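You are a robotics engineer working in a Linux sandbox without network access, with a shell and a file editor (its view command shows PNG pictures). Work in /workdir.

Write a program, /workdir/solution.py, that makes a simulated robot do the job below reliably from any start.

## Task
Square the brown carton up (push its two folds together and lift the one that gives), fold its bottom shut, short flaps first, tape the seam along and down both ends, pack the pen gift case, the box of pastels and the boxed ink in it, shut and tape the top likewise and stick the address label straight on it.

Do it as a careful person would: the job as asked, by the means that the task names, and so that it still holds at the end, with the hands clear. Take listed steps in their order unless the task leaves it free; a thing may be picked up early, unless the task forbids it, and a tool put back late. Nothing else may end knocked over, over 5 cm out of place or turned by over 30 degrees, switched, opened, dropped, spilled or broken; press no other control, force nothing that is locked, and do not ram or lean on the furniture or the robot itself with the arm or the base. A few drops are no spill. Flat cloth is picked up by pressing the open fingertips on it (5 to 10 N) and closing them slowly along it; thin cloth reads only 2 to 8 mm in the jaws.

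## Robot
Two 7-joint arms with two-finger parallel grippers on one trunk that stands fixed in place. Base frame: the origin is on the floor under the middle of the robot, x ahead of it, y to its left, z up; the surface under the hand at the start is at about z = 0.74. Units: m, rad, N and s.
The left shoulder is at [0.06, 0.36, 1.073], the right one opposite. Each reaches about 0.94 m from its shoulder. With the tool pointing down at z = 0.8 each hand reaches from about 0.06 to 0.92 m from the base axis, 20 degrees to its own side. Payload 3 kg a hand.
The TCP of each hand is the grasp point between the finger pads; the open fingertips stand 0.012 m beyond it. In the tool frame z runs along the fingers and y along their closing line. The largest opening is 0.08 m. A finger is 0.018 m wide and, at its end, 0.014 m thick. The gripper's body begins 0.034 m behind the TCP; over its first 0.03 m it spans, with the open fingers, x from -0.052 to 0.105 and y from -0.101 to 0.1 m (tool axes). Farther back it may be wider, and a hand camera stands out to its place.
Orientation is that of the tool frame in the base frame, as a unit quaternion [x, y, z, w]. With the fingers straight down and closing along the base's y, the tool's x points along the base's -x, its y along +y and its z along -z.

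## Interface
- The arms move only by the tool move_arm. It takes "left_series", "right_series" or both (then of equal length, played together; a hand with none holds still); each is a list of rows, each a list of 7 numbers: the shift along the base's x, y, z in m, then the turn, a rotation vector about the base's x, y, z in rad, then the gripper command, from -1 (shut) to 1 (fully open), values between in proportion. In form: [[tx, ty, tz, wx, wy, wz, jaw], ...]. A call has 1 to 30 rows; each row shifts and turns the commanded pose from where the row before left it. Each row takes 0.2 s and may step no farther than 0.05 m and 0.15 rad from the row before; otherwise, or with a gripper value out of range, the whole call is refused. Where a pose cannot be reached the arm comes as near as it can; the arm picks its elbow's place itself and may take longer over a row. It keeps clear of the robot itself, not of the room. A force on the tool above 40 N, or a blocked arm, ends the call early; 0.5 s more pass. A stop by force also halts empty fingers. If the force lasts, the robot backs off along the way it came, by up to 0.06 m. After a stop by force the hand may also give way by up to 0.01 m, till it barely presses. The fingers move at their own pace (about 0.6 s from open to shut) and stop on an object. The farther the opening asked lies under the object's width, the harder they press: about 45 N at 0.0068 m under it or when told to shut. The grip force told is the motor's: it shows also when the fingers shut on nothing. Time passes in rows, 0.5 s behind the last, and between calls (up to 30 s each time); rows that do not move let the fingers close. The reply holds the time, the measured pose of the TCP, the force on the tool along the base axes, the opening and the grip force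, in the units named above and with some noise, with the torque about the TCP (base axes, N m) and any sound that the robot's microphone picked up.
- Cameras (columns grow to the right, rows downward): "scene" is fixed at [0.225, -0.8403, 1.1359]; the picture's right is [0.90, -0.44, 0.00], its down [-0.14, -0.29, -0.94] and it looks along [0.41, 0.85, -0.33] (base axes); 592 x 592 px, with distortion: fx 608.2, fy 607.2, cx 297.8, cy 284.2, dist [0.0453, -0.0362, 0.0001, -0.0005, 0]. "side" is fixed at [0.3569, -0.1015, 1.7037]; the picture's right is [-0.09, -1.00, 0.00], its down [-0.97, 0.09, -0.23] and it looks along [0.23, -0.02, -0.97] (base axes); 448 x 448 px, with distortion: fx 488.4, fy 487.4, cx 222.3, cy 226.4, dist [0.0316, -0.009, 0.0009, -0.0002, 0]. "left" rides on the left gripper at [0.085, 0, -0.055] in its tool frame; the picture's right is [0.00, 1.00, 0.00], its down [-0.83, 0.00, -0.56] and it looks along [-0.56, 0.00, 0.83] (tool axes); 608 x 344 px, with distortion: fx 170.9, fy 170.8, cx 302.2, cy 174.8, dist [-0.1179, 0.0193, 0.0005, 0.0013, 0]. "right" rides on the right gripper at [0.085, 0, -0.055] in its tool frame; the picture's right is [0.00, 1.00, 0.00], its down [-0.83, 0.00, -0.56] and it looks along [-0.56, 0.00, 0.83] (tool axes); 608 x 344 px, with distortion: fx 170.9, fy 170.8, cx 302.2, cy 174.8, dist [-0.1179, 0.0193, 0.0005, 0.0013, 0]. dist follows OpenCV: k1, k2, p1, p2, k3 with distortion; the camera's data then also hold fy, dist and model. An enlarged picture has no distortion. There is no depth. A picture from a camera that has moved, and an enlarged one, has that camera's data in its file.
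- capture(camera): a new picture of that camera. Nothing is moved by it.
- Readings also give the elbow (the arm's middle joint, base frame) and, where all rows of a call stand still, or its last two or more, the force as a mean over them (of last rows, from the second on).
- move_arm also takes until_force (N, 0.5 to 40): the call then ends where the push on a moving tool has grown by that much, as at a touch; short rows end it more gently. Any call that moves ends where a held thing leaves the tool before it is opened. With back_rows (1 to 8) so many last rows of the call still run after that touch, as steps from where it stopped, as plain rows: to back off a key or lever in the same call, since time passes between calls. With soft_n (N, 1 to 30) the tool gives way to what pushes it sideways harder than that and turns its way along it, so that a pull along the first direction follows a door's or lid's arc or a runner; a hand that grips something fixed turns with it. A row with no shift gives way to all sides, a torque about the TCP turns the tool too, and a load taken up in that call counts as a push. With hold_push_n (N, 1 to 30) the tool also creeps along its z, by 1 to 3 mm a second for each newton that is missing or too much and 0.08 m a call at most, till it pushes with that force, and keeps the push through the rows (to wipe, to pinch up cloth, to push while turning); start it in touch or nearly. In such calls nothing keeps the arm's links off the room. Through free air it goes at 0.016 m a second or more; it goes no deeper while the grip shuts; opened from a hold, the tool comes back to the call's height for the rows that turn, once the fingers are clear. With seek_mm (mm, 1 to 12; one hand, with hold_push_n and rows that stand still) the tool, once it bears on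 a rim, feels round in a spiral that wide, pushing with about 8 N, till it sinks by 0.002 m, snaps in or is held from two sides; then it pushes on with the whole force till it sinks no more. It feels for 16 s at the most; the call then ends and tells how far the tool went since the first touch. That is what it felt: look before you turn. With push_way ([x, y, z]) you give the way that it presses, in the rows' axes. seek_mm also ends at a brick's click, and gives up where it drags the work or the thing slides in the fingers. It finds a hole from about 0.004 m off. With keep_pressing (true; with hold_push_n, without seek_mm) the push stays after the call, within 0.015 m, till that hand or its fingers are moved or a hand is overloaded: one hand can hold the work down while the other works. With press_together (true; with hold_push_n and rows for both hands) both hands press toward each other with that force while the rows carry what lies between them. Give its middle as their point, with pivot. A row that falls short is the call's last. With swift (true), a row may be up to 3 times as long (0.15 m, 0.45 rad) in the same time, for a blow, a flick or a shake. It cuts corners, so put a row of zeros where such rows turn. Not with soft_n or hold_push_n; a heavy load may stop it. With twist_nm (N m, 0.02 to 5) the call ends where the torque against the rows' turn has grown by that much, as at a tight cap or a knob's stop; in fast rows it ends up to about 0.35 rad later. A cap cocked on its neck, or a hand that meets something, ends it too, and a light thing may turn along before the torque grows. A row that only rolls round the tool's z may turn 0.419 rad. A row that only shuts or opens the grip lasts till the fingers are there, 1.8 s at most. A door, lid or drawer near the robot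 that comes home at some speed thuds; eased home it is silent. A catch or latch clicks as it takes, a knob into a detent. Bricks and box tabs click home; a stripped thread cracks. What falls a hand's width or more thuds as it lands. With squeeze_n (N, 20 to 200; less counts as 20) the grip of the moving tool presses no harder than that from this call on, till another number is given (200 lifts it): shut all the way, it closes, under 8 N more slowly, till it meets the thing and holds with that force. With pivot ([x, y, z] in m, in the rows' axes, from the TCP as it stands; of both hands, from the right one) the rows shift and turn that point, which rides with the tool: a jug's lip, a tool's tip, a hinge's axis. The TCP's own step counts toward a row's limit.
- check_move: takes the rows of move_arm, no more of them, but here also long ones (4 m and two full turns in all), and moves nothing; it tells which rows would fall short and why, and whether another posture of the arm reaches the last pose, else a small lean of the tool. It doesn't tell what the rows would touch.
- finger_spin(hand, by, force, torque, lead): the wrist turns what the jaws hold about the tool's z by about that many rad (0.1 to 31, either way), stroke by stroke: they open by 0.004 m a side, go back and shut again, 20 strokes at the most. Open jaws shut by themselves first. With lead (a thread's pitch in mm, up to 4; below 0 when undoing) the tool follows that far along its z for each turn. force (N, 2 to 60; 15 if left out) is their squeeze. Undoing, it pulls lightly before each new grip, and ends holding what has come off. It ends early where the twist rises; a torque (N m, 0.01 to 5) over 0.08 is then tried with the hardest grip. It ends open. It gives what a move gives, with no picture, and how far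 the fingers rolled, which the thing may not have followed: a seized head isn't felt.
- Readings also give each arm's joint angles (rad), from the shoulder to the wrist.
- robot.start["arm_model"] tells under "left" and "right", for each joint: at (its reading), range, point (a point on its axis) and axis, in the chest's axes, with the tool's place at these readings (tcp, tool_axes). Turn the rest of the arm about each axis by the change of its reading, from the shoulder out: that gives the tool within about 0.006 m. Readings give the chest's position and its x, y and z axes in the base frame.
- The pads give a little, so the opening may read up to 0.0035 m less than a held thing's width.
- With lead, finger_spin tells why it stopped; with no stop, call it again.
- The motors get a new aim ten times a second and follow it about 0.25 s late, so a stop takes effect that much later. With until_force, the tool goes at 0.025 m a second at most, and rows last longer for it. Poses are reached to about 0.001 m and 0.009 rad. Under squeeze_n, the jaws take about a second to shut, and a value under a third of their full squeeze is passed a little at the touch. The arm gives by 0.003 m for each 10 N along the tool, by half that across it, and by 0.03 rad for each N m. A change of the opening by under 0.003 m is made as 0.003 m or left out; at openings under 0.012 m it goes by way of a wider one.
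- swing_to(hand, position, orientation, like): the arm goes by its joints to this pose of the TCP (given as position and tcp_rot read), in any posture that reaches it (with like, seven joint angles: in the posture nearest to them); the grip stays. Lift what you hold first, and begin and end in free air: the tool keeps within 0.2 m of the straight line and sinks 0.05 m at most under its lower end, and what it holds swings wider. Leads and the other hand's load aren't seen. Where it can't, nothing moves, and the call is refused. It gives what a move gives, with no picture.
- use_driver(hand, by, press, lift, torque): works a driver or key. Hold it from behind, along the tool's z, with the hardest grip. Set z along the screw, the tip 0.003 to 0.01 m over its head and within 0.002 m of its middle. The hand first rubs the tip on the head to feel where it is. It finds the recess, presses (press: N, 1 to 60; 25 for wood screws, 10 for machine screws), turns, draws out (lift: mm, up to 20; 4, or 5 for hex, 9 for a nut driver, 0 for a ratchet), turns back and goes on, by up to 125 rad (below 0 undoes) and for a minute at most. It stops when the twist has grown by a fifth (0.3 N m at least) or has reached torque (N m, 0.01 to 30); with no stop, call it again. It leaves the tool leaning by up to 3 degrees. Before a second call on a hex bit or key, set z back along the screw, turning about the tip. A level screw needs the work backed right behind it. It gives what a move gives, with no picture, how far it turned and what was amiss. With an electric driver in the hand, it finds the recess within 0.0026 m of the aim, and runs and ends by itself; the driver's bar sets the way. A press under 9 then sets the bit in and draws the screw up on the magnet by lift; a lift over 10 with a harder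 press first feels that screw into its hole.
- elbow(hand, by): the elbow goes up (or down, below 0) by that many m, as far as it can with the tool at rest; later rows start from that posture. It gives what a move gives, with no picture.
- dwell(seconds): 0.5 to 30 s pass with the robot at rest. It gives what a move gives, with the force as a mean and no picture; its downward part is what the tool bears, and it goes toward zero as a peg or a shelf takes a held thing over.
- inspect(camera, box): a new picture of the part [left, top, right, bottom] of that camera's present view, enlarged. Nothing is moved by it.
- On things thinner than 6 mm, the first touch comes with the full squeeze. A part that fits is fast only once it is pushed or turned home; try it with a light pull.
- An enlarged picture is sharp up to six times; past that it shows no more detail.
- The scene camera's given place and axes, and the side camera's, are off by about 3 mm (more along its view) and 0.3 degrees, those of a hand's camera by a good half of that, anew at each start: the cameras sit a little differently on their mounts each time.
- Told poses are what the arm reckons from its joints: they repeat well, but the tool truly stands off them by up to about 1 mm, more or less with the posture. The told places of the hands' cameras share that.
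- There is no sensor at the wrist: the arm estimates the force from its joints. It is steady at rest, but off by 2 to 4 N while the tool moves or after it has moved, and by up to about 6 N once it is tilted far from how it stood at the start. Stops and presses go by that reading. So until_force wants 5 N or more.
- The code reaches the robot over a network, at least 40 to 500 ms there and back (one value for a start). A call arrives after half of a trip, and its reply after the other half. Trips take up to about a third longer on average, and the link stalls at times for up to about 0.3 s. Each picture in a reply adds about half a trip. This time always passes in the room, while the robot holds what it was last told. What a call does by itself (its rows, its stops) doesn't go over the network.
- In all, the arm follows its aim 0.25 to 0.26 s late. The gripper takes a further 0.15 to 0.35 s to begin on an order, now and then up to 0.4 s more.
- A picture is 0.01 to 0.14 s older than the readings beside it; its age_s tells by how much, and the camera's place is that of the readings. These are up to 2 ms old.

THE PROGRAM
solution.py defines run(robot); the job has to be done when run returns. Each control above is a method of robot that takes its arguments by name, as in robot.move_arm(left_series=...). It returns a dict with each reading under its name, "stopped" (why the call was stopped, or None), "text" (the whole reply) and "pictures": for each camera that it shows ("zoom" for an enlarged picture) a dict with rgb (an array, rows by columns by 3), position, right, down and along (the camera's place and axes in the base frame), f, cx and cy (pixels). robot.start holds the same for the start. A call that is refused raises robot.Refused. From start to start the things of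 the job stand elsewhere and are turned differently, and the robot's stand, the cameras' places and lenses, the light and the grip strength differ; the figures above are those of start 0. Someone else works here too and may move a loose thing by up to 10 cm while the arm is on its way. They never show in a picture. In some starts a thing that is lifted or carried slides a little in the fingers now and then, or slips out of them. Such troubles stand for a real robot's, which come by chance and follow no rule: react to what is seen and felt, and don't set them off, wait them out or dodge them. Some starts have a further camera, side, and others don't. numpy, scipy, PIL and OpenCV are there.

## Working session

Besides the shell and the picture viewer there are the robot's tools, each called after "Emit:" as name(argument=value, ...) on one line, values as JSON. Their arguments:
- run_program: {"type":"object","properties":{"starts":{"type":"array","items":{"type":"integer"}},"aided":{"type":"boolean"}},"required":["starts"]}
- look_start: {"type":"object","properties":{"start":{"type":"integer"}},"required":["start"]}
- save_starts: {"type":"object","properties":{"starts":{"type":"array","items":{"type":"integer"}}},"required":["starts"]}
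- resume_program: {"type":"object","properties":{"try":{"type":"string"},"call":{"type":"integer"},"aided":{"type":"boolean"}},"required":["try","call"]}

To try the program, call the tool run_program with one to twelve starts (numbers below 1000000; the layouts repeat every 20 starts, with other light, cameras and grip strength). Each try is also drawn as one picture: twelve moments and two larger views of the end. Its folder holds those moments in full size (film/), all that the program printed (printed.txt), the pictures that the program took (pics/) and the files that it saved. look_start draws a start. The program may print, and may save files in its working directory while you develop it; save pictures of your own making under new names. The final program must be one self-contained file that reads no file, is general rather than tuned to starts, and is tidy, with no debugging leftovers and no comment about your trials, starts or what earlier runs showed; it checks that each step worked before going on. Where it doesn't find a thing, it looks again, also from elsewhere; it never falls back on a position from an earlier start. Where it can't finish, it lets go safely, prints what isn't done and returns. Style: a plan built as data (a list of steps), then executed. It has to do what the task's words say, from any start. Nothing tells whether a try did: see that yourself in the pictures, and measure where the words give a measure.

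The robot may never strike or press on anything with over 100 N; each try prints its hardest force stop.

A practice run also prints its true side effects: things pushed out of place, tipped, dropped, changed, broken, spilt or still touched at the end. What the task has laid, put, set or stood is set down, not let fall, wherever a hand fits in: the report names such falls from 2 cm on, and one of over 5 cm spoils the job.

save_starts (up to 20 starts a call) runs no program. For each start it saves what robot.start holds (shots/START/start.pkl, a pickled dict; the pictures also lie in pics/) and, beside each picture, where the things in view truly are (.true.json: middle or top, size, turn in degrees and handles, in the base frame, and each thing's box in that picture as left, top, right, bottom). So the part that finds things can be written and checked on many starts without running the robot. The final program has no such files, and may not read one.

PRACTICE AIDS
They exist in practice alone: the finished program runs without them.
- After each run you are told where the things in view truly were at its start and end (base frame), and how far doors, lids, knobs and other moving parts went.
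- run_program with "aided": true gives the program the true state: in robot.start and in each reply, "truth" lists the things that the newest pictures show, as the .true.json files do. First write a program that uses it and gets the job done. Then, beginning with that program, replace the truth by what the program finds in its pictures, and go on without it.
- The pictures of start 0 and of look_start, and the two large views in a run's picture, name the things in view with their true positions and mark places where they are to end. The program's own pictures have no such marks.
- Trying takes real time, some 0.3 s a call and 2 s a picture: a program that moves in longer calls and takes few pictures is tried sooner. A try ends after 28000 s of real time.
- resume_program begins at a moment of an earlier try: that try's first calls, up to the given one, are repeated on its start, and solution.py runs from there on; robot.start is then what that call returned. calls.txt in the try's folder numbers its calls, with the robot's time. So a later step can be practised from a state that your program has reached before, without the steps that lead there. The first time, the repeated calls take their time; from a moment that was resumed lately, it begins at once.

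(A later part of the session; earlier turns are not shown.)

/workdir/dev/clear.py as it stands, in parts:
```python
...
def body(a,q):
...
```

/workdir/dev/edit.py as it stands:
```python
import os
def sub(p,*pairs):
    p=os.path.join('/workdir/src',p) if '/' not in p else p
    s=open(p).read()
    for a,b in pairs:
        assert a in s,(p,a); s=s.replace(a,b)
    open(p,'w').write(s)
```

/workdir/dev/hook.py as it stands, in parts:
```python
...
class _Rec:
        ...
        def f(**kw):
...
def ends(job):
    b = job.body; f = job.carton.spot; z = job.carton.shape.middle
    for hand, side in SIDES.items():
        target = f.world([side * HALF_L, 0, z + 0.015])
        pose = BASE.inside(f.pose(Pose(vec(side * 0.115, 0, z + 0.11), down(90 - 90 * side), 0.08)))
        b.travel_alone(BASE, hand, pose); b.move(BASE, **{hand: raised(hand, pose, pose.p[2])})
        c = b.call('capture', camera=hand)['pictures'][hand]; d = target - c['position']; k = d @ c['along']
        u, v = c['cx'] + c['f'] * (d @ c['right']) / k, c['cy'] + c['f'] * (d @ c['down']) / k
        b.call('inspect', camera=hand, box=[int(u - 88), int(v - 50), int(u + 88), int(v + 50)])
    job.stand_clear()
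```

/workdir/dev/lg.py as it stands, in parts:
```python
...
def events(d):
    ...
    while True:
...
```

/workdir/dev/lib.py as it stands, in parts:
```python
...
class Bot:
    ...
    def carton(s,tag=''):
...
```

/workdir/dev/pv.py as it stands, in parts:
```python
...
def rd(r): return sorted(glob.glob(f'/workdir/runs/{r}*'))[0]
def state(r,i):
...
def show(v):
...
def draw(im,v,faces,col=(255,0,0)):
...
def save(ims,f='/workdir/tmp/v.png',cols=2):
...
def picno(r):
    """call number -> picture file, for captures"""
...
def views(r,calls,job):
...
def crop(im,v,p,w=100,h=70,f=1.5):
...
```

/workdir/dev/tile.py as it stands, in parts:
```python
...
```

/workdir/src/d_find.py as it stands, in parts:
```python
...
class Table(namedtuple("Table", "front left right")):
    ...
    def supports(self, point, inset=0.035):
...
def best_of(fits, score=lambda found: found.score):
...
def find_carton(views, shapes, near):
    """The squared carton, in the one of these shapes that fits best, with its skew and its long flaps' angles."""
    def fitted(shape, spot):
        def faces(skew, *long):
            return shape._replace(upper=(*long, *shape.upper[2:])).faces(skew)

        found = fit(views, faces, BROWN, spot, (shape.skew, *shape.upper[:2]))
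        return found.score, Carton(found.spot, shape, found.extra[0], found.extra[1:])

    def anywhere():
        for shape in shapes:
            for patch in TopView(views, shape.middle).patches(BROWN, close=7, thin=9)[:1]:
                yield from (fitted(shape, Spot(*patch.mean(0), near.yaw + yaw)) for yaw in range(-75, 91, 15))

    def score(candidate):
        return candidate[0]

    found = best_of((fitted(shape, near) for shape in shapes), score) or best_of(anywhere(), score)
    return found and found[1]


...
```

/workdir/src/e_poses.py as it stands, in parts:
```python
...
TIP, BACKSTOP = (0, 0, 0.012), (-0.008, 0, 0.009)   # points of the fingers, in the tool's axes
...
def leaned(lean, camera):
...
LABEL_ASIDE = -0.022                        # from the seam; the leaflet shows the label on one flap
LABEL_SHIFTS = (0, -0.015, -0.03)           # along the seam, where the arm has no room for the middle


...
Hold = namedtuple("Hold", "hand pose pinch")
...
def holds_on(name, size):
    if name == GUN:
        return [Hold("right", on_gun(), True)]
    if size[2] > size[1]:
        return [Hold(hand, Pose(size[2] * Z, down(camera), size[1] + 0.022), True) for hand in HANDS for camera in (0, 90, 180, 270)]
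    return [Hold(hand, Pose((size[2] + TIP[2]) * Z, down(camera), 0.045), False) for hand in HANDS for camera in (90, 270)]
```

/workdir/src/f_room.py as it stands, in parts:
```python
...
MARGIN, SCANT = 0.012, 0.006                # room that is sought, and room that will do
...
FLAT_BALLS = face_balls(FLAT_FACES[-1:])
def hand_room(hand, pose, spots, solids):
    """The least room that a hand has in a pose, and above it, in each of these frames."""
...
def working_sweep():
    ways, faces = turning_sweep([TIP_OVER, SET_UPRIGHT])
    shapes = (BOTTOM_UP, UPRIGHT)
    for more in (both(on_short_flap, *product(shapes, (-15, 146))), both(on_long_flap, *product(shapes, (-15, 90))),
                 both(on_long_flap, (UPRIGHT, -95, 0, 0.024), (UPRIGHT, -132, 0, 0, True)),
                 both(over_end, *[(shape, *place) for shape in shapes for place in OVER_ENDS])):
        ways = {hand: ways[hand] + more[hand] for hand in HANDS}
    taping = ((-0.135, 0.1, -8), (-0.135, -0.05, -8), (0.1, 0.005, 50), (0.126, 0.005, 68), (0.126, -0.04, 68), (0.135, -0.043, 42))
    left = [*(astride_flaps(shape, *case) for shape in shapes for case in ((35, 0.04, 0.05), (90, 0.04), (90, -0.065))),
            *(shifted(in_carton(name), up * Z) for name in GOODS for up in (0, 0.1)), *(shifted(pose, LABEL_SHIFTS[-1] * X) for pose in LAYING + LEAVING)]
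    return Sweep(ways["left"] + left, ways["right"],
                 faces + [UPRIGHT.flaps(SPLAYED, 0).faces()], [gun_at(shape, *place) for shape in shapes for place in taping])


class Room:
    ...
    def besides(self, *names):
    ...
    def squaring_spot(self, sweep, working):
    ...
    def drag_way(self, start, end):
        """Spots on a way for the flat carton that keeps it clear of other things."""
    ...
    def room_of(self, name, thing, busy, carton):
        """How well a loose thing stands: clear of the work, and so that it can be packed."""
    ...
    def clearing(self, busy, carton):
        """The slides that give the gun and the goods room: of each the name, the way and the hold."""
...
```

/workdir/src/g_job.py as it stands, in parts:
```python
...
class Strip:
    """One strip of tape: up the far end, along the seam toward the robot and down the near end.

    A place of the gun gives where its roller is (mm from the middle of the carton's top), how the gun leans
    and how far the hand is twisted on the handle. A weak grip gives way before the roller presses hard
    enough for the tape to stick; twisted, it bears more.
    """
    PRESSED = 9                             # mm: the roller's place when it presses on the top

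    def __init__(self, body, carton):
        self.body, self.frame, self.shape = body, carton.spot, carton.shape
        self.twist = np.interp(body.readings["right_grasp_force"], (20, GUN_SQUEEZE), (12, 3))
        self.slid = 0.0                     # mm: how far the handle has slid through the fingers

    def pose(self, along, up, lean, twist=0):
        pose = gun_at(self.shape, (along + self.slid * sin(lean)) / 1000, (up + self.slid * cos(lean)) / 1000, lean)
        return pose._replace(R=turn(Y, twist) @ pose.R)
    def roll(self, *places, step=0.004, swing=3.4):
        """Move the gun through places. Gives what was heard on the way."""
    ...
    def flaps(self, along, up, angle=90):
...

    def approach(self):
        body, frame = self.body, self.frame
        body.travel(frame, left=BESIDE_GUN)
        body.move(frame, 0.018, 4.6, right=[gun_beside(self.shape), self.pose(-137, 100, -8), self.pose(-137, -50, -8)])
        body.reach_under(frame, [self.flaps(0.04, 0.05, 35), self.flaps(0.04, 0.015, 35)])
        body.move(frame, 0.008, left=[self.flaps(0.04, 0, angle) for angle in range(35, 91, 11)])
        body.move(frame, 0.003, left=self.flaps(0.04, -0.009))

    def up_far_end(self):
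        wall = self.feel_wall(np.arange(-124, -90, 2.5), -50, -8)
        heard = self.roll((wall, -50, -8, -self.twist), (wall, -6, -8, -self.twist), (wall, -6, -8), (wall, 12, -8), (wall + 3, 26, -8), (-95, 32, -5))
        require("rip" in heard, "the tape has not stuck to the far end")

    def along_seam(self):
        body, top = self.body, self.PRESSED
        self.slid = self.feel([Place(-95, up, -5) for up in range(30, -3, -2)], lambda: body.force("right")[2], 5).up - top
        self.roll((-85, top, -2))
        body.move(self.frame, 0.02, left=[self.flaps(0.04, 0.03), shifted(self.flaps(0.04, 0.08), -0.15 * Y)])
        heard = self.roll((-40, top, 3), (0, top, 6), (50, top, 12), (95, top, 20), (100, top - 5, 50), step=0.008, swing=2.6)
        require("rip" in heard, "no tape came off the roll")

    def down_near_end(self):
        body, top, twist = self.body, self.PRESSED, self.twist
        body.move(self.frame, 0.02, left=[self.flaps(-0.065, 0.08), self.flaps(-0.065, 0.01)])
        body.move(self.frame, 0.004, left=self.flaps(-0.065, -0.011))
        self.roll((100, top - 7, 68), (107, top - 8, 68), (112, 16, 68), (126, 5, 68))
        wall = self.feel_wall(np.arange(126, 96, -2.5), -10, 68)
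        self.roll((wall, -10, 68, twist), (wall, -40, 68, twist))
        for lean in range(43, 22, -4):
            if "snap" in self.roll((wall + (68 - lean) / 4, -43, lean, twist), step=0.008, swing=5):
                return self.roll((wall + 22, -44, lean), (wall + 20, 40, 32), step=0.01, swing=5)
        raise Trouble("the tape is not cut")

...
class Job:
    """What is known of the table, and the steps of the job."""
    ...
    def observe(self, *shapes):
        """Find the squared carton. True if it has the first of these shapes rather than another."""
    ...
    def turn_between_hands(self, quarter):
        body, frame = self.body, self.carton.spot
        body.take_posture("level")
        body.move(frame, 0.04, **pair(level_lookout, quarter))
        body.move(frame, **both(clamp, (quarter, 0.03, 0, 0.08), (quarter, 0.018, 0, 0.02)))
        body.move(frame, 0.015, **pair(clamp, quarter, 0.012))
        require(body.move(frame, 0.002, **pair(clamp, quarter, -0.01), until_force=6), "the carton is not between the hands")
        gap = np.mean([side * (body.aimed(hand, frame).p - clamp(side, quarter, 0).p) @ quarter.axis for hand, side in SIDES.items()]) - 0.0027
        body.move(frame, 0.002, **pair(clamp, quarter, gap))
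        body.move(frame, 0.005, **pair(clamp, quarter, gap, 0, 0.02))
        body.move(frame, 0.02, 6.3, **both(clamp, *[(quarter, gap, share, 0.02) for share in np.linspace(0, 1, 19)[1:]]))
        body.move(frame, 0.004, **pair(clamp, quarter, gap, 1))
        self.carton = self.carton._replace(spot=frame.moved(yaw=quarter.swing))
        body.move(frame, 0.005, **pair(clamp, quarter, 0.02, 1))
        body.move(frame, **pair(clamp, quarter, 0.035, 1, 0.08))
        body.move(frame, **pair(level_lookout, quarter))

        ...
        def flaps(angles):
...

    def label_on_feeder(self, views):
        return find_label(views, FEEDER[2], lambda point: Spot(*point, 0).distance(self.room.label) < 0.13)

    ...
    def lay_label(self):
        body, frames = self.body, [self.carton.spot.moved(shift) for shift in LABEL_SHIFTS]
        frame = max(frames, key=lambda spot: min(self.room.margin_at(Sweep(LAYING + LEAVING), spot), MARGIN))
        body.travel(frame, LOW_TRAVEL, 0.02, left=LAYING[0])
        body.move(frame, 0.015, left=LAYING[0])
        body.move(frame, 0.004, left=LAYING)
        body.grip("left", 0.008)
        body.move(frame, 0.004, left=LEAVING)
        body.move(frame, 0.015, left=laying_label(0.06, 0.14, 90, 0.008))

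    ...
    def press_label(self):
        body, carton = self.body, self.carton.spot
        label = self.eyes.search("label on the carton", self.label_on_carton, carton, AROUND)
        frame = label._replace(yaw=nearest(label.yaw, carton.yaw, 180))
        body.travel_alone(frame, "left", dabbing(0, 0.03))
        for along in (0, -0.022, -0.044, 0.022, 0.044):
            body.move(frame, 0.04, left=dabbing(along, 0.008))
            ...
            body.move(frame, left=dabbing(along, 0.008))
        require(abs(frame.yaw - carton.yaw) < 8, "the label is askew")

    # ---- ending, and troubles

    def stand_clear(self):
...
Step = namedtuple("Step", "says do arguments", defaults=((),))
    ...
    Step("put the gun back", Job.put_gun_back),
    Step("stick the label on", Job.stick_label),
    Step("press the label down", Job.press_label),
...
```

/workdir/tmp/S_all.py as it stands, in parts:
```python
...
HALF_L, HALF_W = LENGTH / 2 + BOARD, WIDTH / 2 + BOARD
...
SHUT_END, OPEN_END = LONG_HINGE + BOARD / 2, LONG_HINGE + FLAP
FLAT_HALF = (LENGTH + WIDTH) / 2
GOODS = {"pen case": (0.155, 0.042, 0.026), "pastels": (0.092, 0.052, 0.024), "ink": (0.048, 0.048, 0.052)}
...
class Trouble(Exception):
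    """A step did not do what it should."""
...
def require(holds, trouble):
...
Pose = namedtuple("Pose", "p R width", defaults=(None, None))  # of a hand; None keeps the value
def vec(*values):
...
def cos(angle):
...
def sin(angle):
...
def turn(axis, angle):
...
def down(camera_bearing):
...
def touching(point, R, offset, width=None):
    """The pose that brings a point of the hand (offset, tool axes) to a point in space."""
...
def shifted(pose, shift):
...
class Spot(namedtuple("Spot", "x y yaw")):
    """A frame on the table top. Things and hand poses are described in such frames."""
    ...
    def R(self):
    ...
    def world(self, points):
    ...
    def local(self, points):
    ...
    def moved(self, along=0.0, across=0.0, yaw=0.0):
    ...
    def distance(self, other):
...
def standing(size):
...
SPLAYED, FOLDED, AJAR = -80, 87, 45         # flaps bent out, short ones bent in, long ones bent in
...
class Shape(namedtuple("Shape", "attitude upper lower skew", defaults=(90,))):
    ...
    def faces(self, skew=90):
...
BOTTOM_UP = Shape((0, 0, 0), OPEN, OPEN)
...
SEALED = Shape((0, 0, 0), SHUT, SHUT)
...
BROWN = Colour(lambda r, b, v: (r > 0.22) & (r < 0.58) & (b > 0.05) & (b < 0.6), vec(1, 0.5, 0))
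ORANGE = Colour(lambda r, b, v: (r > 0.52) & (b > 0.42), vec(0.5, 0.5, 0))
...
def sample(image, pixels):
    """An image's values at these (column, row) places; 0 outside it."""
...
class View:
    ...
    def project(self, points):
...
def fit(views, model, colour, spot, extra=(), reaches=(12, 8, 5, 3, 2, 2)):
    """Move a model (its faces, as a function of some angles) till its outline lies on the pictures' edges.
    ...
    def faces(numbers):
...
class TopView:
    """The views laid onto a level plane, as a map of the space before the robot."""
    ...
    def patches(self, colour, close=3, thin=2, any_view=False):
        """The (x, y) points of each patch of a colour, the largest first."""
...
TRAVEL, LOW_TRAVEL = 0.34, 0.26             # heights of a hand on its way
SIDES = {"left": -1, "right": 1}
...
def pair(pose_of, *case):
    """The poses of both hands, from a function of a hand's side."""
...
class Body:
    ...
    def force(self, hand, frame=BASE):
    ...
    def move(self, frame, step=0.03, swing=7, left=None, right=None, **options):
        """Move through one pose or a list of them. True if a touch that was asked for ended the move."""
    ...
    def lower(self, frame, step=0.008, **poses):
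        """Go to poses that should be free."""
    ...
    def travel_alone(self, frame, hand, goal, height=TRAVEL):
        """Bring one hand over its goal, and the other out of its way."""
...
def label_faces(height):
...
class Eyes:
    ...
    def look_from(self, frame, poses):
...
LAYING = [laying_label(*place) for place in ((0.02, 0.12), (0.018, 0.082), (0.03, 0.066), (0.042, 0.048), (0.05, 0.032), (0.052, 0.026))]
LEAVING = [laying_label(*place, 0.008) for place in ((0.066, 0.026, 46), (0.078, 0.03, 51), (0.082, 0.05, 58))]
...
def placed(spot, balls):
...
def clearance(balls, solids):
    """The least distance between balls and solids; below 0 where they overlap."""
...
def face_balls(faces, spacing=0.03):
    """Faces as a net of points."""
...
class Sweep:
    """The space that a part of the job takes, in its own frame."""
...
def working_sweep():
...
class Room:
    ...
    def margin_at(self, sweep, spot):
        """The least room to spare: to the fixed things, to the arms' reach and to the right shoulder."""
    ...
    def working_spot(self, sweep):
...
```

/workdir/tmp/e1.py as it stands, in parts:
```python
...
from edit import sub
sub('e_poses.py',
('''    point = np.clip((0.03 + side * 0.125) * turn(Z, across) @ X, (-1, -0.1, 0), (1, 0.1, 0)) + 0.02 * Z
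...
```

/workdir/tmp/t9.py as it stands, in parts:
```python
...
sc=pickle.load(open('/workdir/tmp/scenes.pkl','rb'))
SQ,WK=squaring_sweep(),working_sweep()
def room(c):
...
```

Emit:
resume_program(try="118_start39", call=411)

```text
start 39: the program ran to its end; ended at 873 s after 30 calls; force stops 1, the hardest at 44 N; side effects: parcel back top is still touched; parcel front top is still touched; parcel gun is still touched; picture: runs/119_start39/film.png
truly, at the start (base frame, m): brown carton middle [0.582, -0.252, 0.742], turned -124.0 degrees; pen gift case middle [0.419, 0.047, 0.753], turned 96.0 degrees; brown carton inside top [0.547, -0.228, 0.813], turned -124.0 degrees; box of pastels middle [0.516, 0.018, 0.752], turned 66.0 degrees; boxed ink middle [0.653, -0.064, 0.766], turned 116.0 degrees; address label middle [0.658, 0.081, 0.815], turned -89.0 degrees; label feeder middle [0.684, 0.081, 0.777], turned -89.0 degrees; brown carton back wall middle [0.504, -0.368, 0.751], turned to 178.0 degrees (shut 90.0, open 0.0); brown carton back bottom flap middle [0.435, -0.321, 0.751], turned to 0.0 degrees (shut 90.0, open 0.0); brown carton right bottom flap middle [0.418, -0.352, 0.744], turned to -0.0 degrees (shut 90.0, open 0.0); brown carton back top flap middle [0.574, -0.415, 0.751], turned to 0.0 degrees (shut 90.0, open 0.0); brown carton left bottom flap middle [0.536, -0.178, 0.748], turned to 0.0 degrees (shut 90.0, open 0.0); brown carton front bottom flap middle [0.513, -0.205, 0.742], turned to 0.0 degrees (shut 90.0, open 0.0); brown carton left wall middle [0.602, -0.223, 0.748], turned to 2.0 degrees (shut 90.0, open 0.0); brown carton front top flap middle [0.652, -0.299, 0.742], turned to 0.0 degrees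 (shut 90.0, open 0.0); blue tape gun middle [0.565, -0.566, 0.769], turned 23.0 degrees
truly, at the end (base frame, m): brown carton middle [0.458, -0.201, 0.79], turned 35.0 degrees; pen gift case middle [0.509, -0.291, 0.76], turned -134.0 degrees; box of pastels middle [0.466, -0.258, 0.758], turned 49.0 degrees; boxed ink middle [0.497, -0.241, 0.798], turned -144.0 degrees; address label middle [0.658, 0.081, 0.815], turned -89.0 degrees; blue tape gun middle [0.355, -0.352, 0.979], turned 39.0 degrees; brown carton back top flap middle [0.523, -0.287, 0.838], turned to 90.3 degrees (shut 90.0, open 0.0); brown carton front top flap middle [0.478, -0.23, 0.838], turned to 90.3 degrees (shut 90.0, open 0.0); brown carton right bottom flap middle [0.56, -0.219, 0.745], turned to 89.7 degrees (shut 90.0, open 0.0); brown carton back wall middle [0.544, -0.316, 0.79], turned to 91.9 degrees (shut 90.0, open 0.0); brown carton back bottom flap middle [0.523, -0.287, 0.742], turned to 90.0 degrees (shut 90.0, open 0.0); brown carton front bottom flap middle [0.478, -0.23, 0.742], turned to 90.0 degrees (shut 90.0, open 0.0); brown carton left top flap middle [0.442, -0.299, 0.834], turned to 90.1 degrees (shut 90.0, open 0.0); brown carton left bottom flap middle [0.442, -0.299, 0.745], turned to 89.7 degrees (shut 90.0, open 0.0); brown carton left wall middle [0.413, -0.32, 0.79], turned to 88.1 degrees (shut 90.0, open 0.0); carton leaflet middle [0.876, -0.31, 0.873], turned -92.0 degrees
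truly, parts that move: brown carton back wall turns from 90 (shut) to 0 (open) degrees: 178 at the start, 91.9 to 178 on the way, 91.9 at the end; brown carton back bottom flap turns from 90 (shut) to 0 (open) degrees: 0 at the start, 0 to 90.4 on the way, 90 at the end; brown carton right bottom flap turns from 90 (shut) to 0 (open) degrees: -0 at the start, -0 to 90.1 on the way, 89.7 at the end; brown carton back top flap turns from 90 (shut) to 0 (open) degrees: 0 at the start, -134.1 to 90.4 on the way, 90.3 at the end; brown carton left bottom flap turns from 90 (shut) to 0 (open) degrees: 0 at the start, 0 to 90.1 on the way, 89.7 at the end; brown carton front bottom flap turns from 90 (shut) to 0 (open) degrees: 0 at the start, 0 to 90.3 on the way, 90 at the end; brown carton left wall turns from 90 (shut) to 0 (open) degrees: 2 at the start, 2 to 88.1 on the way, 88.1 at the end; brown carton front top flap turns from 90 (shut) to 0 (open) degrees: 0 at the start, -139.5 to 90.3 on the way, 90.3 at the end
[-106  -34   -8  -12] F-3.8,-3.2 T84 o26.5 rip
[-106  -28   -8  -12] F-2.5,-4.5 T87 o26.6 
[-106  -22   -8  -12] F-3.0,-3.9 T67 o26.6 
[-106  -16   -8  -12] F-1.4,-4.4 T66 o26.6 
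[-106  -10   -8  -12] F-1.5,-5.6 T59 o26.6 rip
[-106   -4   -8  -12] F-1.6,-6.2 T67 o26.6 
[-106   -4   -8] F0.5,-4.7 T20 o22.6 
[-106   12   -8] F0.5,-3.9 T19 o22.6 
[-95  32  -5] F2.6,-4.9 T5 o22.0 
11
exp: stopped in row 6 (left hand): the force on the tool passed its limit at 44 N (the readings are from after the stop); the commanded pose is now the mea
```

```bash
cd /workdir && python dev/lg.py 119 436 442 | cut -c1-150; python - <<'E'
import sys,re; sys.path.insert(0,'dev')
from edit import sub
sub('g_job.py',('''    def approach(self):''','''    def hold_down(self, along):
        for up in np.arange(-0.001, -0.014, -0.0015):
            self.body.move(self.frame, 0.004, left=self.flaps(along, up))
            if self.body.force("left")[2] > 16:
                return
        raise Trouble("the flaps are not under the fingers")

    def approach(self):'''),
('        body.move(frame, 0.003, left=self.flaps(0.04, -0.009))\n','        self.hold_down(0.04)\n'),
('        body.move(self.frame, 0.004, left=self.flaps(-0.065, -0.011))\n','        self.hold_down(-0.065)\n'),
('''    PRESSED = 9                             # mm: the roller's place when it presses on the top
''','''    TOP = 9                                 # mm: the roller's height when it presses on the top
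    LEG = -35                               # mm: where the tape ends, clear of the other strip
'''),('self.PRESSED','self.TOP'),
('2.5), -50, -8)','2.5), self.LEG, -8)'),('(wall, -50, -8, -self.twist)','(wall, self.LEG, -8, -self.twist)'),('self.pose(-137, -50, -8)','self.pose(-137, self.LEG, -8)'),
('(wall, -40, 68, twist)','(wall, self.LEG + 2, 68, twist)'),('/ 4, -43, lean','/ 4, self.LEG, lean'),('(wall + 22, -44, lean)','(wall + 22, self.LEG, lean)'))
sub('dev/hook.py',("    for hand, side in SIDES.items():\n        target","""    vs = job.eyes.look_from(f, pair(over_end, job.carton.shape, 0.135, 0, 0.06)); legs = []
    for v, s in zip(vs, (-1, 1)):
        ds = np.arange(0.006, 0.095, 0.001)
        t = sample((v.colours @ ORANGE.contrast).astype('f4'), v.project(f.world([[(s * HALF_L, q * y, z + SHUT_END - d) for y in (0.007, 0.012, 0.04, 0.05) for q in (-1, 1)] for d in ds])))
        t = (t[:, :4] - t[:, 4:]).mean(1) > 0.14
        legs.append([int(round(1000 * d)) for d in ds[1:][t[1:] != t[:-1]]])
    print('legs', legs)
    for hand, side in SIDES.items() if SNAP > 2 else ():
        target"""),("    job.stand_clear()\n",""))
E
dev/go from=118_start39:17 snap=3
```

```text
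== /workdir/runs/119_start39
436 [857] along_seam:1276<exp |L 379,-156,919 F2,0,1
437 [864] along_seam:1277<exp |R 420,-311,1037 F0,-2,4 o22.0/20 heard rip, rip, rip, rip, rip
438 [868] along_seam:1277<exp |R 322,-380,992 F-1,-2,0 o22.3/20 heard rip
439 [871] down_near_end:1282<exp |L 554,-218,854 F0,4,8 heard rip
440 [873] down_near_end:1283<exp |L 556,-220,853 F0,3,6 STOP row 6 (left hand): F passed its limit at 44 
resume 118_start39 call 392 (17, 'tape the top')
```

Emit:
resume_program(try="118_start39", call=392)

```text
start 39: the program ran to its end; ended at 1137 s after 193 calls; force stops 0; side effects: none; picture: runs/120_start39/film.png
truly, at the start (base frame, m): brown carton middle [0.582, -0.252, 0.742], turned -124.0 degrees; pen gift case middle [0.419, 0.047, 0.753], turned 96.0 degrees; brown carton inside top [0.547, -0.228, 0.813], turned -124.0 degrees; box of pastels middle [0.516, 0.018, 0.752], turned 66.0 degrees; boxed ink middle [0.653, -0.064, 0.766], turned 116.0 degrees; address label middle [0.658, 0.081, 0.815], turned -89.0 degrees; label feeder middle [0.684, 0.081, 0.777], turned -89.0 degrees; brown carton back wall middle [0.504, -0.368, 0.751], turned to 178.0 degrees (shut 90.0, open 0.0); brown carton back bottom flap middle [0.435, -0.321, 0.751], turned to 0.0 degrees (shut 90.0, open 0.0); brown carton right bottom flap middle [0.418, -0.352, 0.744], turned to -0.0 degrees (shut 90.0, open 0.0); brown carton back top flap middle [0.574, -0.415, 0.751], turned to 0.0 degrees (shut 90.0, open 0.0); brown carton left bottom flap middle [0.536, -0.178, 0.748], turned to 0.0 degrees (shut 90.0, open 0.0); brown carton front bottom flap middle [0.513, -0.205, 0.742], turned to 0.0 degrees (shut 90.0, open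 0.0); brown carton left wall middle [0.602, -0.223, 0.748], turned to 2.0 degrees (shut 90.0, open 0.0); brown carton front top flap middle [0.652, -0.299, 0.742], turned to 0.0 degrees (shut 90.0, open 0.0); blue tape gun middle [0.565, -0.566, 0.769], turned 23.0 degrees
truly, at the end (base frame, m): brown carton middle [0.46, -0.196, 0.79], turned 35.0 degrees; pen gift case middle [0.509, -0.286, 0.76], turned -133.0 degrees; box of pastels middle [0.466, -0.257, 0.759], turned 45.0 degrees; boxed ink middle [0.649, -0.063, 0.766], turned 117.0 degrees; address label middle [0.496, -0.226, 0.84], turned -56.0 degrees; blue tape gun middle [0.574, -0.557, 0.769], turned 24.0 degrees; brown carton left top flap middle [0.443, -0.293, 0.834], turned to 90.0 degrees (shut 90.0, open 0.0); brown carton left wall middle [0.415, -0.314, 0.79], turned to 88.2 degrees (shut 90.0, open 0.0); brown carton back top flap middle [0.525, -0.282, 0.838], turned to 90.3 degrees (shut 90.0, open 0.0); brown carton back wall middle [0.545, -0.311, 0.79], turned to 91.8 degrees (shut 90.0, open 0.0); brown carton front top flap middle [0.48, -0.225, 0.838], turned to 90.3 degrees (shut 90.0, open 0.0); brown carton left bottom flap middle [0.443, -0.293, 0.745], turned to 89.7 degrees (shut 90.0, open 0.0); label feeder middle [0.684, 0.081, 0.777], turned -89.0 degrees; brown carton right top flap middle [0.562, -0.214, 0.834], turned to 90.0 degrees (shut 90.0, open 0.0); brown carton back bottom flap middle [0.525, -0.282, 0.742], turned to 90.0 degrees (shut 90.0, open 0.0)
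truly, parts that move: brown carton back wall turns from 90 (shut) to 0 (open) degrees: 178 at the start, 91.7 to 178 on the way, 91.8 at the end; brown carton back bottom flap turns from 90 (shut) to 0 (open) degrees: 0 at the start, 0 to 90.4 on the way, 90 at the end; brown carton right bottom flap turns from 90 (shut) to 0 (open) degrees: -0 at the start, -0 to 90.1 on the way, 89.7 at the end; brown carton back top flap turns from 90 (shut) to 0 (open) degrees: 0 at the start, -134.4 to 90.4 on the way, 90.3 at the end; brown carton left bottom flap turns from 90 (shut) to 0 (open) degrees: 0 at the start, 0 to 90.1 on the way, 89.7 at the end; brown carton front bottom flap turns from 90 (shut) to 0 (open) degrees: 0 at the start, 0 to 90.3 on the way, 90 at the end; brown carton left wall turns from 90 (shut) to 0 (open) degrees: 2 at the start, 2 to 88.3 on the way, 88.2 at the end; brown carton front top flap turns from 90 (shut) to 0 (open) degrees: 0 at the start, -138.2 to 90.3 on the way, 90.3 at the end
tape the top: the tape has not stuck to the far end
legs [[], []]
Done.
```

```bash
cd /workdir && python dev/tq.py 120; echo; python dev/lg.py 120 | grep hold_down | cut -d'|' -f2 | cut -d' ' -f2,3 | tr '\n' ' '; python dev/tile.py tmp/v.png 3 0.8 runs/120_start39/pics/*zoom.png runs/120_start39/film/11*
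```

```text
120_start39
  426 [-106,-35] F2,-3 T-4 o22.0; [-106,-35] F1,-4 T-10 o22.0 r,r; F1,0 T-16 o22.0 r; [-95,20] F0,4 T-19 o22.0; F1,6 T32 o22.0 r,r,r,r,r; F1,0 T23 o22.3 r; F2,-2 T-21 o22.0; F7,-3 T-40 o22.1 r; [116,-10] F7,-3 T-85 o26.8 r; F2,-5 T-29 o27.1; F3,-4 T-21 o27.0; F3,-3 T-20 o27.0; F4,-4 T-38 o27.0 snap; F2,-4 T-17 o24.7;
467,-276,854 F2,1,9 467,-275,854 F2,2,10 467,-275,853 F1,3,12 467,-275,853 F1,4,14 467,-275,853 F0,5,18 467,-277,855 F1,1,10 467,-277,854 F1,2,10 467,-277,853 F0,2,12 467,-277,853 F0,4,14 467,-277,853 F-1,4,16 467,-277,853 F-2,6,19 557,-215,854 F0,3,8 557,-215,854 F-2,4,12 557,-215,854 F-2,4,13 557,-215,854 F0,2,14 557,-215,854 F-2,3,18 
```

View /workdir/tmp/v.png

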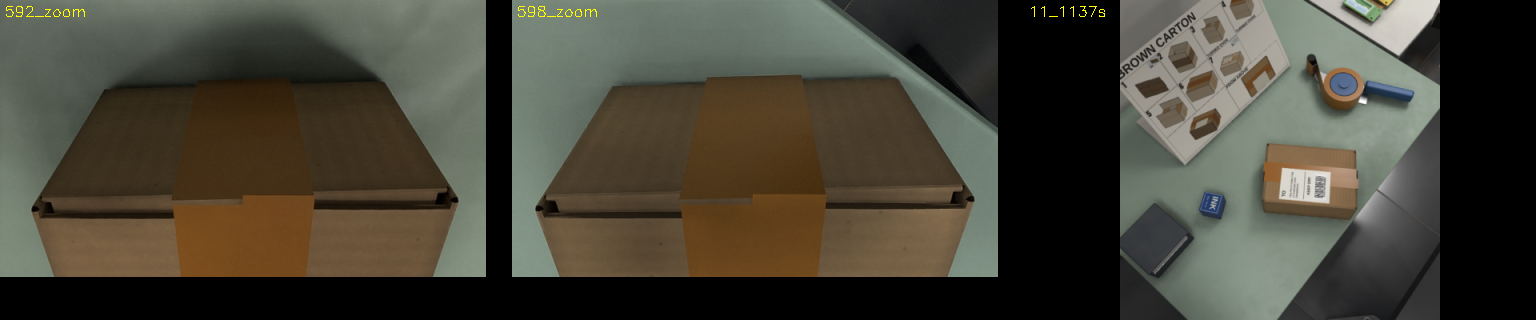

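```bash
cd /workdir && python - <<'E'
import sys,re; sys.path.insert(0,'dev')
from edit import sub
sub('g_job.py',('(12, 3))','(15, 4))'),('''        heard = self.roll((wall, self.LEG, -8, -self.twist), (wall, -6, -8, -self.twist), (wall, -6, -8), (wall, 12, -8), (wall + 3, 26, -8), (-95, 32, -5))
''','''        heard = self.roll((wall, self.LEG, -8, -self.twist))
        heard += self.roll((wall, -4, -8, -self.twist), (wall, -4, -8), (wall, 14, -8), (wall + 3, 28, -8), (-95, 34, -5))
'''),('range(30, -3, -2)','range(32, -3, -2)'),('body, top, twist = self.body, self.TOP, self.twist','body, top, twist = self.body, self.TOP, 0.8 * self.twist'))
E
python dev/lg.py 115_start24 | sed -n '/stick the label on/,/press the label/p' | cut -c1-150; python - <<'E'
import sys; sys.path.insert(0,'/workdir/dev')
from pv import *
r='115_start24'; job=state(r,23); m=picno(r)
caps=[n for k,n,x in lg.events(rd(r)) if k=='call' and x['name']=='capture' and any(c[0] in('stick_label',) for c in x['chain'])]; print(caps)
vs=views(r,caps[2:5],job); lab=job.label_on_feeder(vs[:1]); print(lab,job.room.label)
ims=[crop(draw(show(vs[0]),vs[0],lab.world(label_faces(0.075))),vs[0],lab.world([0,0,0.07]),f=2)]+[crop(show(v),v,job.carton.spot.world([0,0,0.1]),f=2) for v in vs[1:]]
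save(ims,cols=3)
E
```

```text
## 424 [893] step (22, 'stick the label on')
425 [894] rise:540<travel |L 420,250,1109 F-2,-1,-1 |R 420,-559,1110 F1,0,0
426 [900] travel:558<observe |L 470,-140,1110 F-2,-1,0 |R 471,-460,1110 F0,-1,1
   428 observe True (.470,-.300,208.7) (92.1,(90.1,93.1))
429 [904] travel:558<take_label |L 567,49,999 F-1,-1,-1 |R 421,-560,1080 F-1,0,2
431 [908] travel:558<take_label |L 565,93,1000 F-2,-1,1
432 [911] take_label:1571<stick_label |L 574,89,826 F-1,0,1
433 [913] take_label:1572<stick_label |L 618,72,826 F0,-1,1
434 [915] take_label:1573<stick_label |L 618,72,826 F-1,-1,1
435 [916] take_label:1574<stick_label |L 618,72,836 F-2,0,0
436 [918] take_label:1575<stick_label |L 620,71,839 F1,-2,8 o0.7/21
437 [922] take_label:1576<stick_label |L 628,68,880 F-2,-1,1 o0.2/21
438 [924] take_label:1577<stick_label |L 621,70,945 F-1,-1,0 o0.2/21
439 [925] rise:540<travel |L 622,70,1000 F-1,-2,2 o0.2/21
440 [931] travel:558<lay_label |L 469,-275,1000 F0,-2,1 o0.2/21
441 [932] lay_label:1583<stick_label |L 470,-276,960 F1,-1,2 o0.2/21
442 [938] lay_label:1584<stick_label |L 443,-293,882 F2,7,31 o0.2/21
443 [940] lay_label:1585<stick_label |L 440,-296,880 F-1,3,30
444 [944] lay_label:1586<stick_label |L 415,-306,889 F0,-2,1
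445 [946] lay_label:1587<stick_label |L 435,-295,980 F-1,0,-3
446 [948] rise:540<travel |L 427,-282,1109 F-1,-1,-2 |R 420,-560,1110 F1,0,2
447 [952] travel:558<stick_label |L 470,-140,1110 F-1,0,-1 |R 470,-459,1110 F1,0,0
## 449 [952] step (23, 'press the label down')
[427, 428, 430, 448, 449]
Spot(x=np.float64(0.667081384512395), y=np.float64(0.051951787729733113), yaw=np.float64(-21.663952456973192)) Spot(x=np.float64(0.6669376693372998), y=np.float64(0.0494135424491408), yaw=np.float64(-21.29633120019747))
```

View /workdir/tmp/v.png

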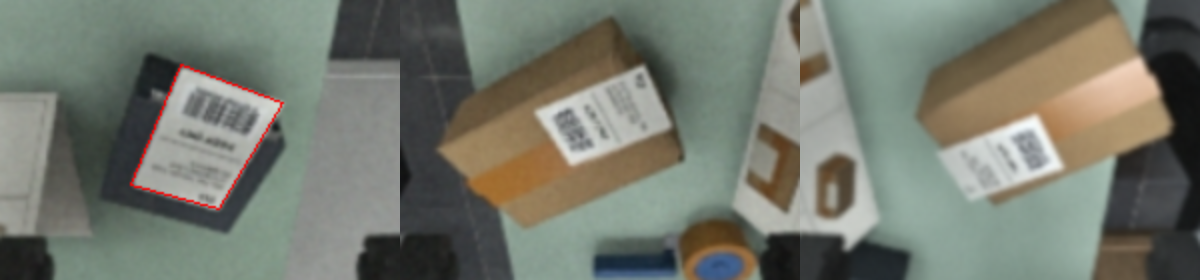

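```bash
cd /workdir && cat > tmp/t15.py <<'E'
exec(open('/workdir/tmp/t9.py').read().split("if __name__")[0])
L=Sweep(LAYING+LEAVING)
S.LABEL_SHIFTS=(0,); W0=working_sweep()
S.LAYING=[];S.LEAVING=[]; W1=working_sweep()
for s,c in sc.items():
    r=room(c); a=r.working_spot(W0); wk=r.working_spot(W1)
    print(s,f"with: {a.x:.2f} {a.y:.2f} {a.yaw} m{1000*r.margin_at(W0,a):.0f} | without: {wk.x:.2f} {wk.y:.2f} {wk.yaw} m{1000*r.margin_at(W1,wk):.0f}",[int(1000*r.margin_at(L,wk.moved(0,-d))) for d in (0,0.03,0.06,0.09,0.12)],[int(1000*r.margin_at(L,wk.moved(-d))) for d in (0.02,0.04,0.06)],
      int(1000*clearance(placed(wk.moved(-0.05),face_balls(SEALED.faces())),r.fixed)))
E
python tmp/t15.py
```

```text
0 with: 0.53 -0.23 215 m31 | without: 0.53 -0.23 215 m31 [61, 54, 42, 33, 28] [70, 74, 77] 71
1 with: 0.48 -0.26 220 m9 | without: 0.47 -0.28 220 m21 [-8, -19, -27, -38, -54] [8, 25, 42] 91
2 with: 0.53 -0.09 210 m25 | without: 0.53 -0.09 210 m25 [110, 114, 121, 130, 142] [130, 150, 170] 70
3 with: 0.50 -0.25 220 m25 | without: 0.47 -0.25 220 m30 [0, -8, -19, -34, -44] [16, 34, 52] 64
4 with: 0.48 -0.32 210 m-8 | without: 0.45 -0.30 215 m8 [-27, -36, -41, -58, -70] [-10, 6, 24] 13
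5 with: 0.48 -0.23 220 m16 | without: 0.46 -0.25 220 m28 [-3, -10, -22, -37, -46] [14, 32, 50] 49
6 with: 0.53 -0.21 215 m30 | without: 0.53 -0.21 215 m30 [69, 57, 48, 41, 39] [88, 92, 95] 94
7 with: 0.48 -0.24 220 m13 | without: 0.46 -0.26 220 m27 [-6, -14, -22, -39, -51] [11, 28, 46] 48
8 with: 0.49 -0.24 220 m26 | without: 0.48 -0.28 215 m28 [1, -6, -15, -29, -38] [18, 36, 52] 103
9 with: 0.51 -0.25 215 m33 | without: 0.48 -0.25 220 m41 [12, 4, -4, -19, -30] [29, 47, 64] 124
10 with: 0.48 -0.22 220 m17 | without: 0.48 -0.24 220 m26 [15, 8, -3, -17, -26] [33, 51, 69] 41
11 with: 0.51 -0.26 220 m25 | without: 0.48 -0.28 220 m25 [5, -6, -14, -24, -40] [22, 30, 37] 88
12 with: 0.48 -0.25 215 m6 | without: 0.46 -0.23 220 m14 [3, -3, -19, -30, -37] [22, 40, 58] 39
13 with: 0.50 -0.25 220 m29 | without: 0.48 -0.27 215 m25 [9, 3, -8, -21, -29] [27, 45, 59] 86
14 with: 0.53 -0.21 215 m28 | without: 0.53 -0.21 215 m28 [71, 59, 49, 43, 40] [87, 91, 94] 133
15 with: 0.50 -0.28 210 m10 | without: 0.47 -0.30 215 m19 [-11, -20, -25, -40, -53] [5, 23, 36] 49
16 with: 0.54 -0.23 215 m22 | without: 0.54 -0.23 215 m22 [62, 63, 51, 41, 36] [66, 70, 73] 121
17 with: 0.49 -0.28 215 m14 | without: 0.48 -0.28 215 m26 [1, -6, -15, -29, -38] [18, 36, 52] 64
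18 with: 0.50 -0.28 210 m5 | without: 0.47 -0.30 215 m19 [-11, -20, -25, -40, -53] [5, 23, 36] 69
19 with: 0.50 -0.26 215 m25 | without: 0.50 -0.26 215 m29 [25, 19, 7, -4, -11] [43, 58, 62] 105
```

```bash
cd /workdir && python - <<'E'
import sys; sys.path.insert(0,'/workdir/dev')
from pv import *
r='115_start28'; job=state(r,7); vs=views(r,(208,209),job); sh=BOTTOM_UP.flaps(AJAR,FOLDED)
def faces(skew,*long): return sh._replace(upper=(*long,*sh.upper[2:])).faces(skew)
f=fit(vs,faces,BROWN,job.carton.spot,(90,45,45)); print(f,job.carton.spot)
save([crop(draw(show(v),v,f.spot.world(faces(*f.extra))),v,job.carton.spot.world([0,0,0.1]),150,110,f=1.5) for v in vs])
E
```

```text
Fit(spot=Spot(x=np.float64(0.49491517175629174), y=np.float64(-0.30957354317930835), yaw=np.float64(234.4038629411072)), extra=array([82.07550551, 15.96296271, 45.38162497]), score=np.float64(0.5423142446297131)) Spot(x=np.float64(0.4818603713723986), y=np.float64(-0.27391666229660583), yaw=np.float64(216.0225236897502))
```

View /workdir/tmp/v.png

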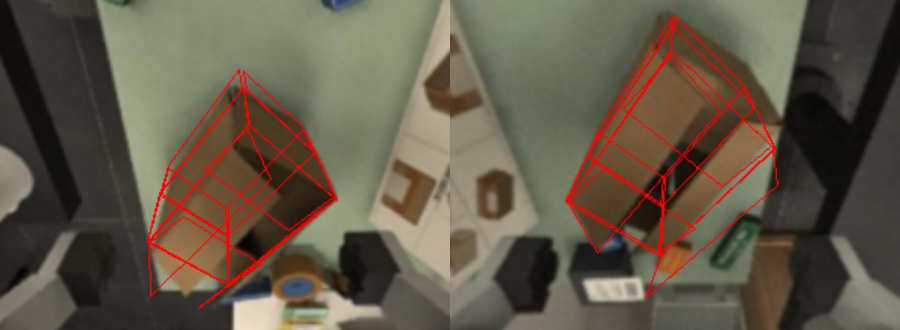

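```bash
cd /workdir && python - <<'E'
import sys,re; sys.path.insert(0,'dev')
from edit import sub
sub('d_find.py',('''    def anywhere():
        for shape in shapes:
            for patch in TopView(views, shape.middle).patches(BROWN, close=7, thin=9)[:1]:
                yield from (fitted(shape, Spot(*patch.mean(0), near.yaw + yaw)) for yaw in range(-75, 91, 15))
''','''    def elsewhere():
        for shape in shapes:
            spots = [Spot(*patch.mean(0), near.yaw) for patch in TopView(views, shape.middle).patches(BROWN, close=7, thin=9)]
            for spot, yaw in product([spot for spot in spots if spot.distance(near) < 0.2][:1], range(-75, 91, 15)):
                yield fitted(shape, fitted(shape, spot.moved(yaw=yaw))[1].spot)
'''),('''score) or best_of(anywhere(), score)
    return found''','''score)
    if not found or found[1].spot.distance(near) > 0.02 or score(found) < 0.65:
        found = best_of(filter(None, [found, *elsewhere()]), score)
    return found'''))
sub('e_poses.py',('''LABEL_SHIFTS = (0, -0.015, -0.03)           # along the seam, where the arm has no room for the middle
''','''LABEL_PUSHES = (0, 0.02, 0.03, 0.04, 0.05)  # how far the carton may be pushed away to give the left wrist room


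def at_near_end(gap, up=0.0):
    return touching(vec(HALF_L + gap, 0, 0.068 + up), leaned(-8, X), (-0.009, 0, 0.012), 0.08)
'''),('''    if size[2] > size[1]:
        return [Hold(hand, Pose(size[2] * Z, down(camera), size[1] + 0.022), True) for hand in HANDS for camera in (0, 90, 180, 270)]
    return [Hold(hand, Pose((size[2] + TIP[2]) * Z, down(camera), 0.045), False) for hand in HANDS for camera in (90, 270)]
''','''    length, width, height = size
    if height > width:
        holds = [(Pose(height * Z, down(0), width + 0.022), True)]
    else:
        holds = [(Pose((height + 0.002) * Z, down(0), width + 0.022), True), (Pose((height + TIP[2]) * Z, down(90), 0.045), False)]
    holds += [(Pose(vec(0.012 - length / 2, 0, max(height - 0.012, 0.024)), leaned(lean, X), width + 0.016), True) for lean in (0, 25, 50)]
    return [Hold(hand, Pose(turn(Z, yaw) @ pose.p, turn(Z, yaw) @ pose.R, pose.width), pinch)
            for pose, pinch in holds for hand in HANDS for yaw in range(0, 360, 90 if length == width else 180)]
'''))
sub('f_room.py',('shifted(pose, LABEL_SHIFTS[-1] * X)','shifted(pose, -np.median(LABEL_PUSHES) * X)'))
sub('g_job.py',('''        body, frames = self.body, [self.carton.spot.moved(shift) for shift in LABEL_SHIFTS]
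        frame = max(frames, key=lambda spot: min(self.room.margin_at(Sweep(LAYING + LEAVING), spot), MARGIN))
''','''        body, frame = self.body, self.carton.spot
'''),('''    def label_on_feeder(''','''    def make_room_for_label(self):
        """Push the carton away from the robot, if the left wrist would come too near the right shoulder."""
        self.observe(SEALED)
        body, frame, sweep = self.body, self.carton.spot, Sweep(LAYING + LEAVING, faces=[SEALED.faces()])
        push = max(LABEL_PUSHES, key=lambda by: min(self.room.margin_at(sweep, frame.moved(-by)), MARGIN))
        if push:
            body.travel_alone(frame, "right", at_near_end(0.012), LOW_TRAVEL)
            body.move(frame, right=at_near_end(0.012, 0.045))
            body.lower(frame, right=at_near_end(0.012))
            body.move(frame, 0.005, right=[at_near_end(-push)] * 3 + [at_near_end(0.012 - push)])
            self.carton = self.carton._replace(spot=frame.moved(-push))

    def label_on_feeder('''),
('''    Step("stick the label on"''','''    Step("make room for the labelling", Job.make_room_for_label),
    Step("stick the label on"'''),
('''"the label is askew")
''','''"the label is askew")
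        require((abs(carton.local(frame.world(label_faces(0)))) < (HALF_L, HALF_W, 1)).all(), "the label stands over an edge")
'''))
E
cat > tmp/t16.py <<'E'
"""a good moved by up to 10 cm: does the planner find a way?"""
exec(open('/workdir/tmp/t9.py').read().split("if __name__")[0])
from multiprocessing import Pool
def case(i):
    rng=np.random.default_rng(i); c=sc[i%20]; r=room(c); name=list(GOODS)[rng.integers(3)]; th=r.loose[name]
    pts=face_balls(standing(th.size),0.01)
    for _ in range(200):
        a,d=rng.uniform(0,360),rng.uniform(0.04,0.1); sp=Spot(th.spot.x+d*cos(a),th.spot.y+d*sin(a),th.spot.yaw+rng.uniform(-15,15))
        if r.table.supports(sp,0.03) and clearance(placed(sp,pts),r.besides(name))>0.002: break
    r.loose[name]=th._replace(spot=sp); t=time.time()
    wk=r.working_spot(WK); sq=r.squaring_spot(SQ,wk); way=r.drag_way(Spot(*c['fl']),sq.moved(FLAT_HALF))
    busy=np.vstack([placed(sq,SQ.low),placed(wk,WK.low)]+[placed(p,FLAT_BALLS) for p in way]); o=''; worst=1
    for n,w,h in r.clearing(busy,wk):
        hr=hand_room(h.hand,h.pose,w,r.besides(n)); worst=min(worst,hr)
        o+=f" {n[:3]}({(w[-1].x-w[0].x)*100:.0f},{(w[-1].y-w[0].y)*100:.0f},{w[-1].yaw-w[0].yaw:.0f} {'pinch' if h.pinch else 'press'}{np.degrees(np.arccos(-h.pose.R[2,2])):.0f} r{1000*hr:.0f})"; r.loose[n]=r.loose[n]._replace(spot=w[-1])
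    G=[r.room_of(n,r.loose[n],busy,wk) for n in GOODS]
    return min(worst,*G),time.time()-t,f"{i} {name[:3]}{o} G"+' '.join(f'{1000*g:.0f}' for g in G)
if __name__=='__main__':
    res=Pool().map(case,range(int(sys.argv[1])),1)
    for w,t,o in res:
        if w<0.002: print(o,f'{t:.0f}s')
    print(sum(w<0 for w,_,_ in res),'bad; time',np.percentile([t for _,t,_ in res],[50,90,100]).round())
E
nproc; OMP_NUM_THREADS=1 timeout 560 python tmp/t16.py 60
```

```text
2
9 pas tap(10,-6,0 pinch14 r93) pas(-0,4,-25 pinch0 r-5) G11 31 15 15s
1 bad; time [ 4.  9. 15.]
```

```bash
cd /workdir && dev/go snap=2
```

```text
(no output)
```

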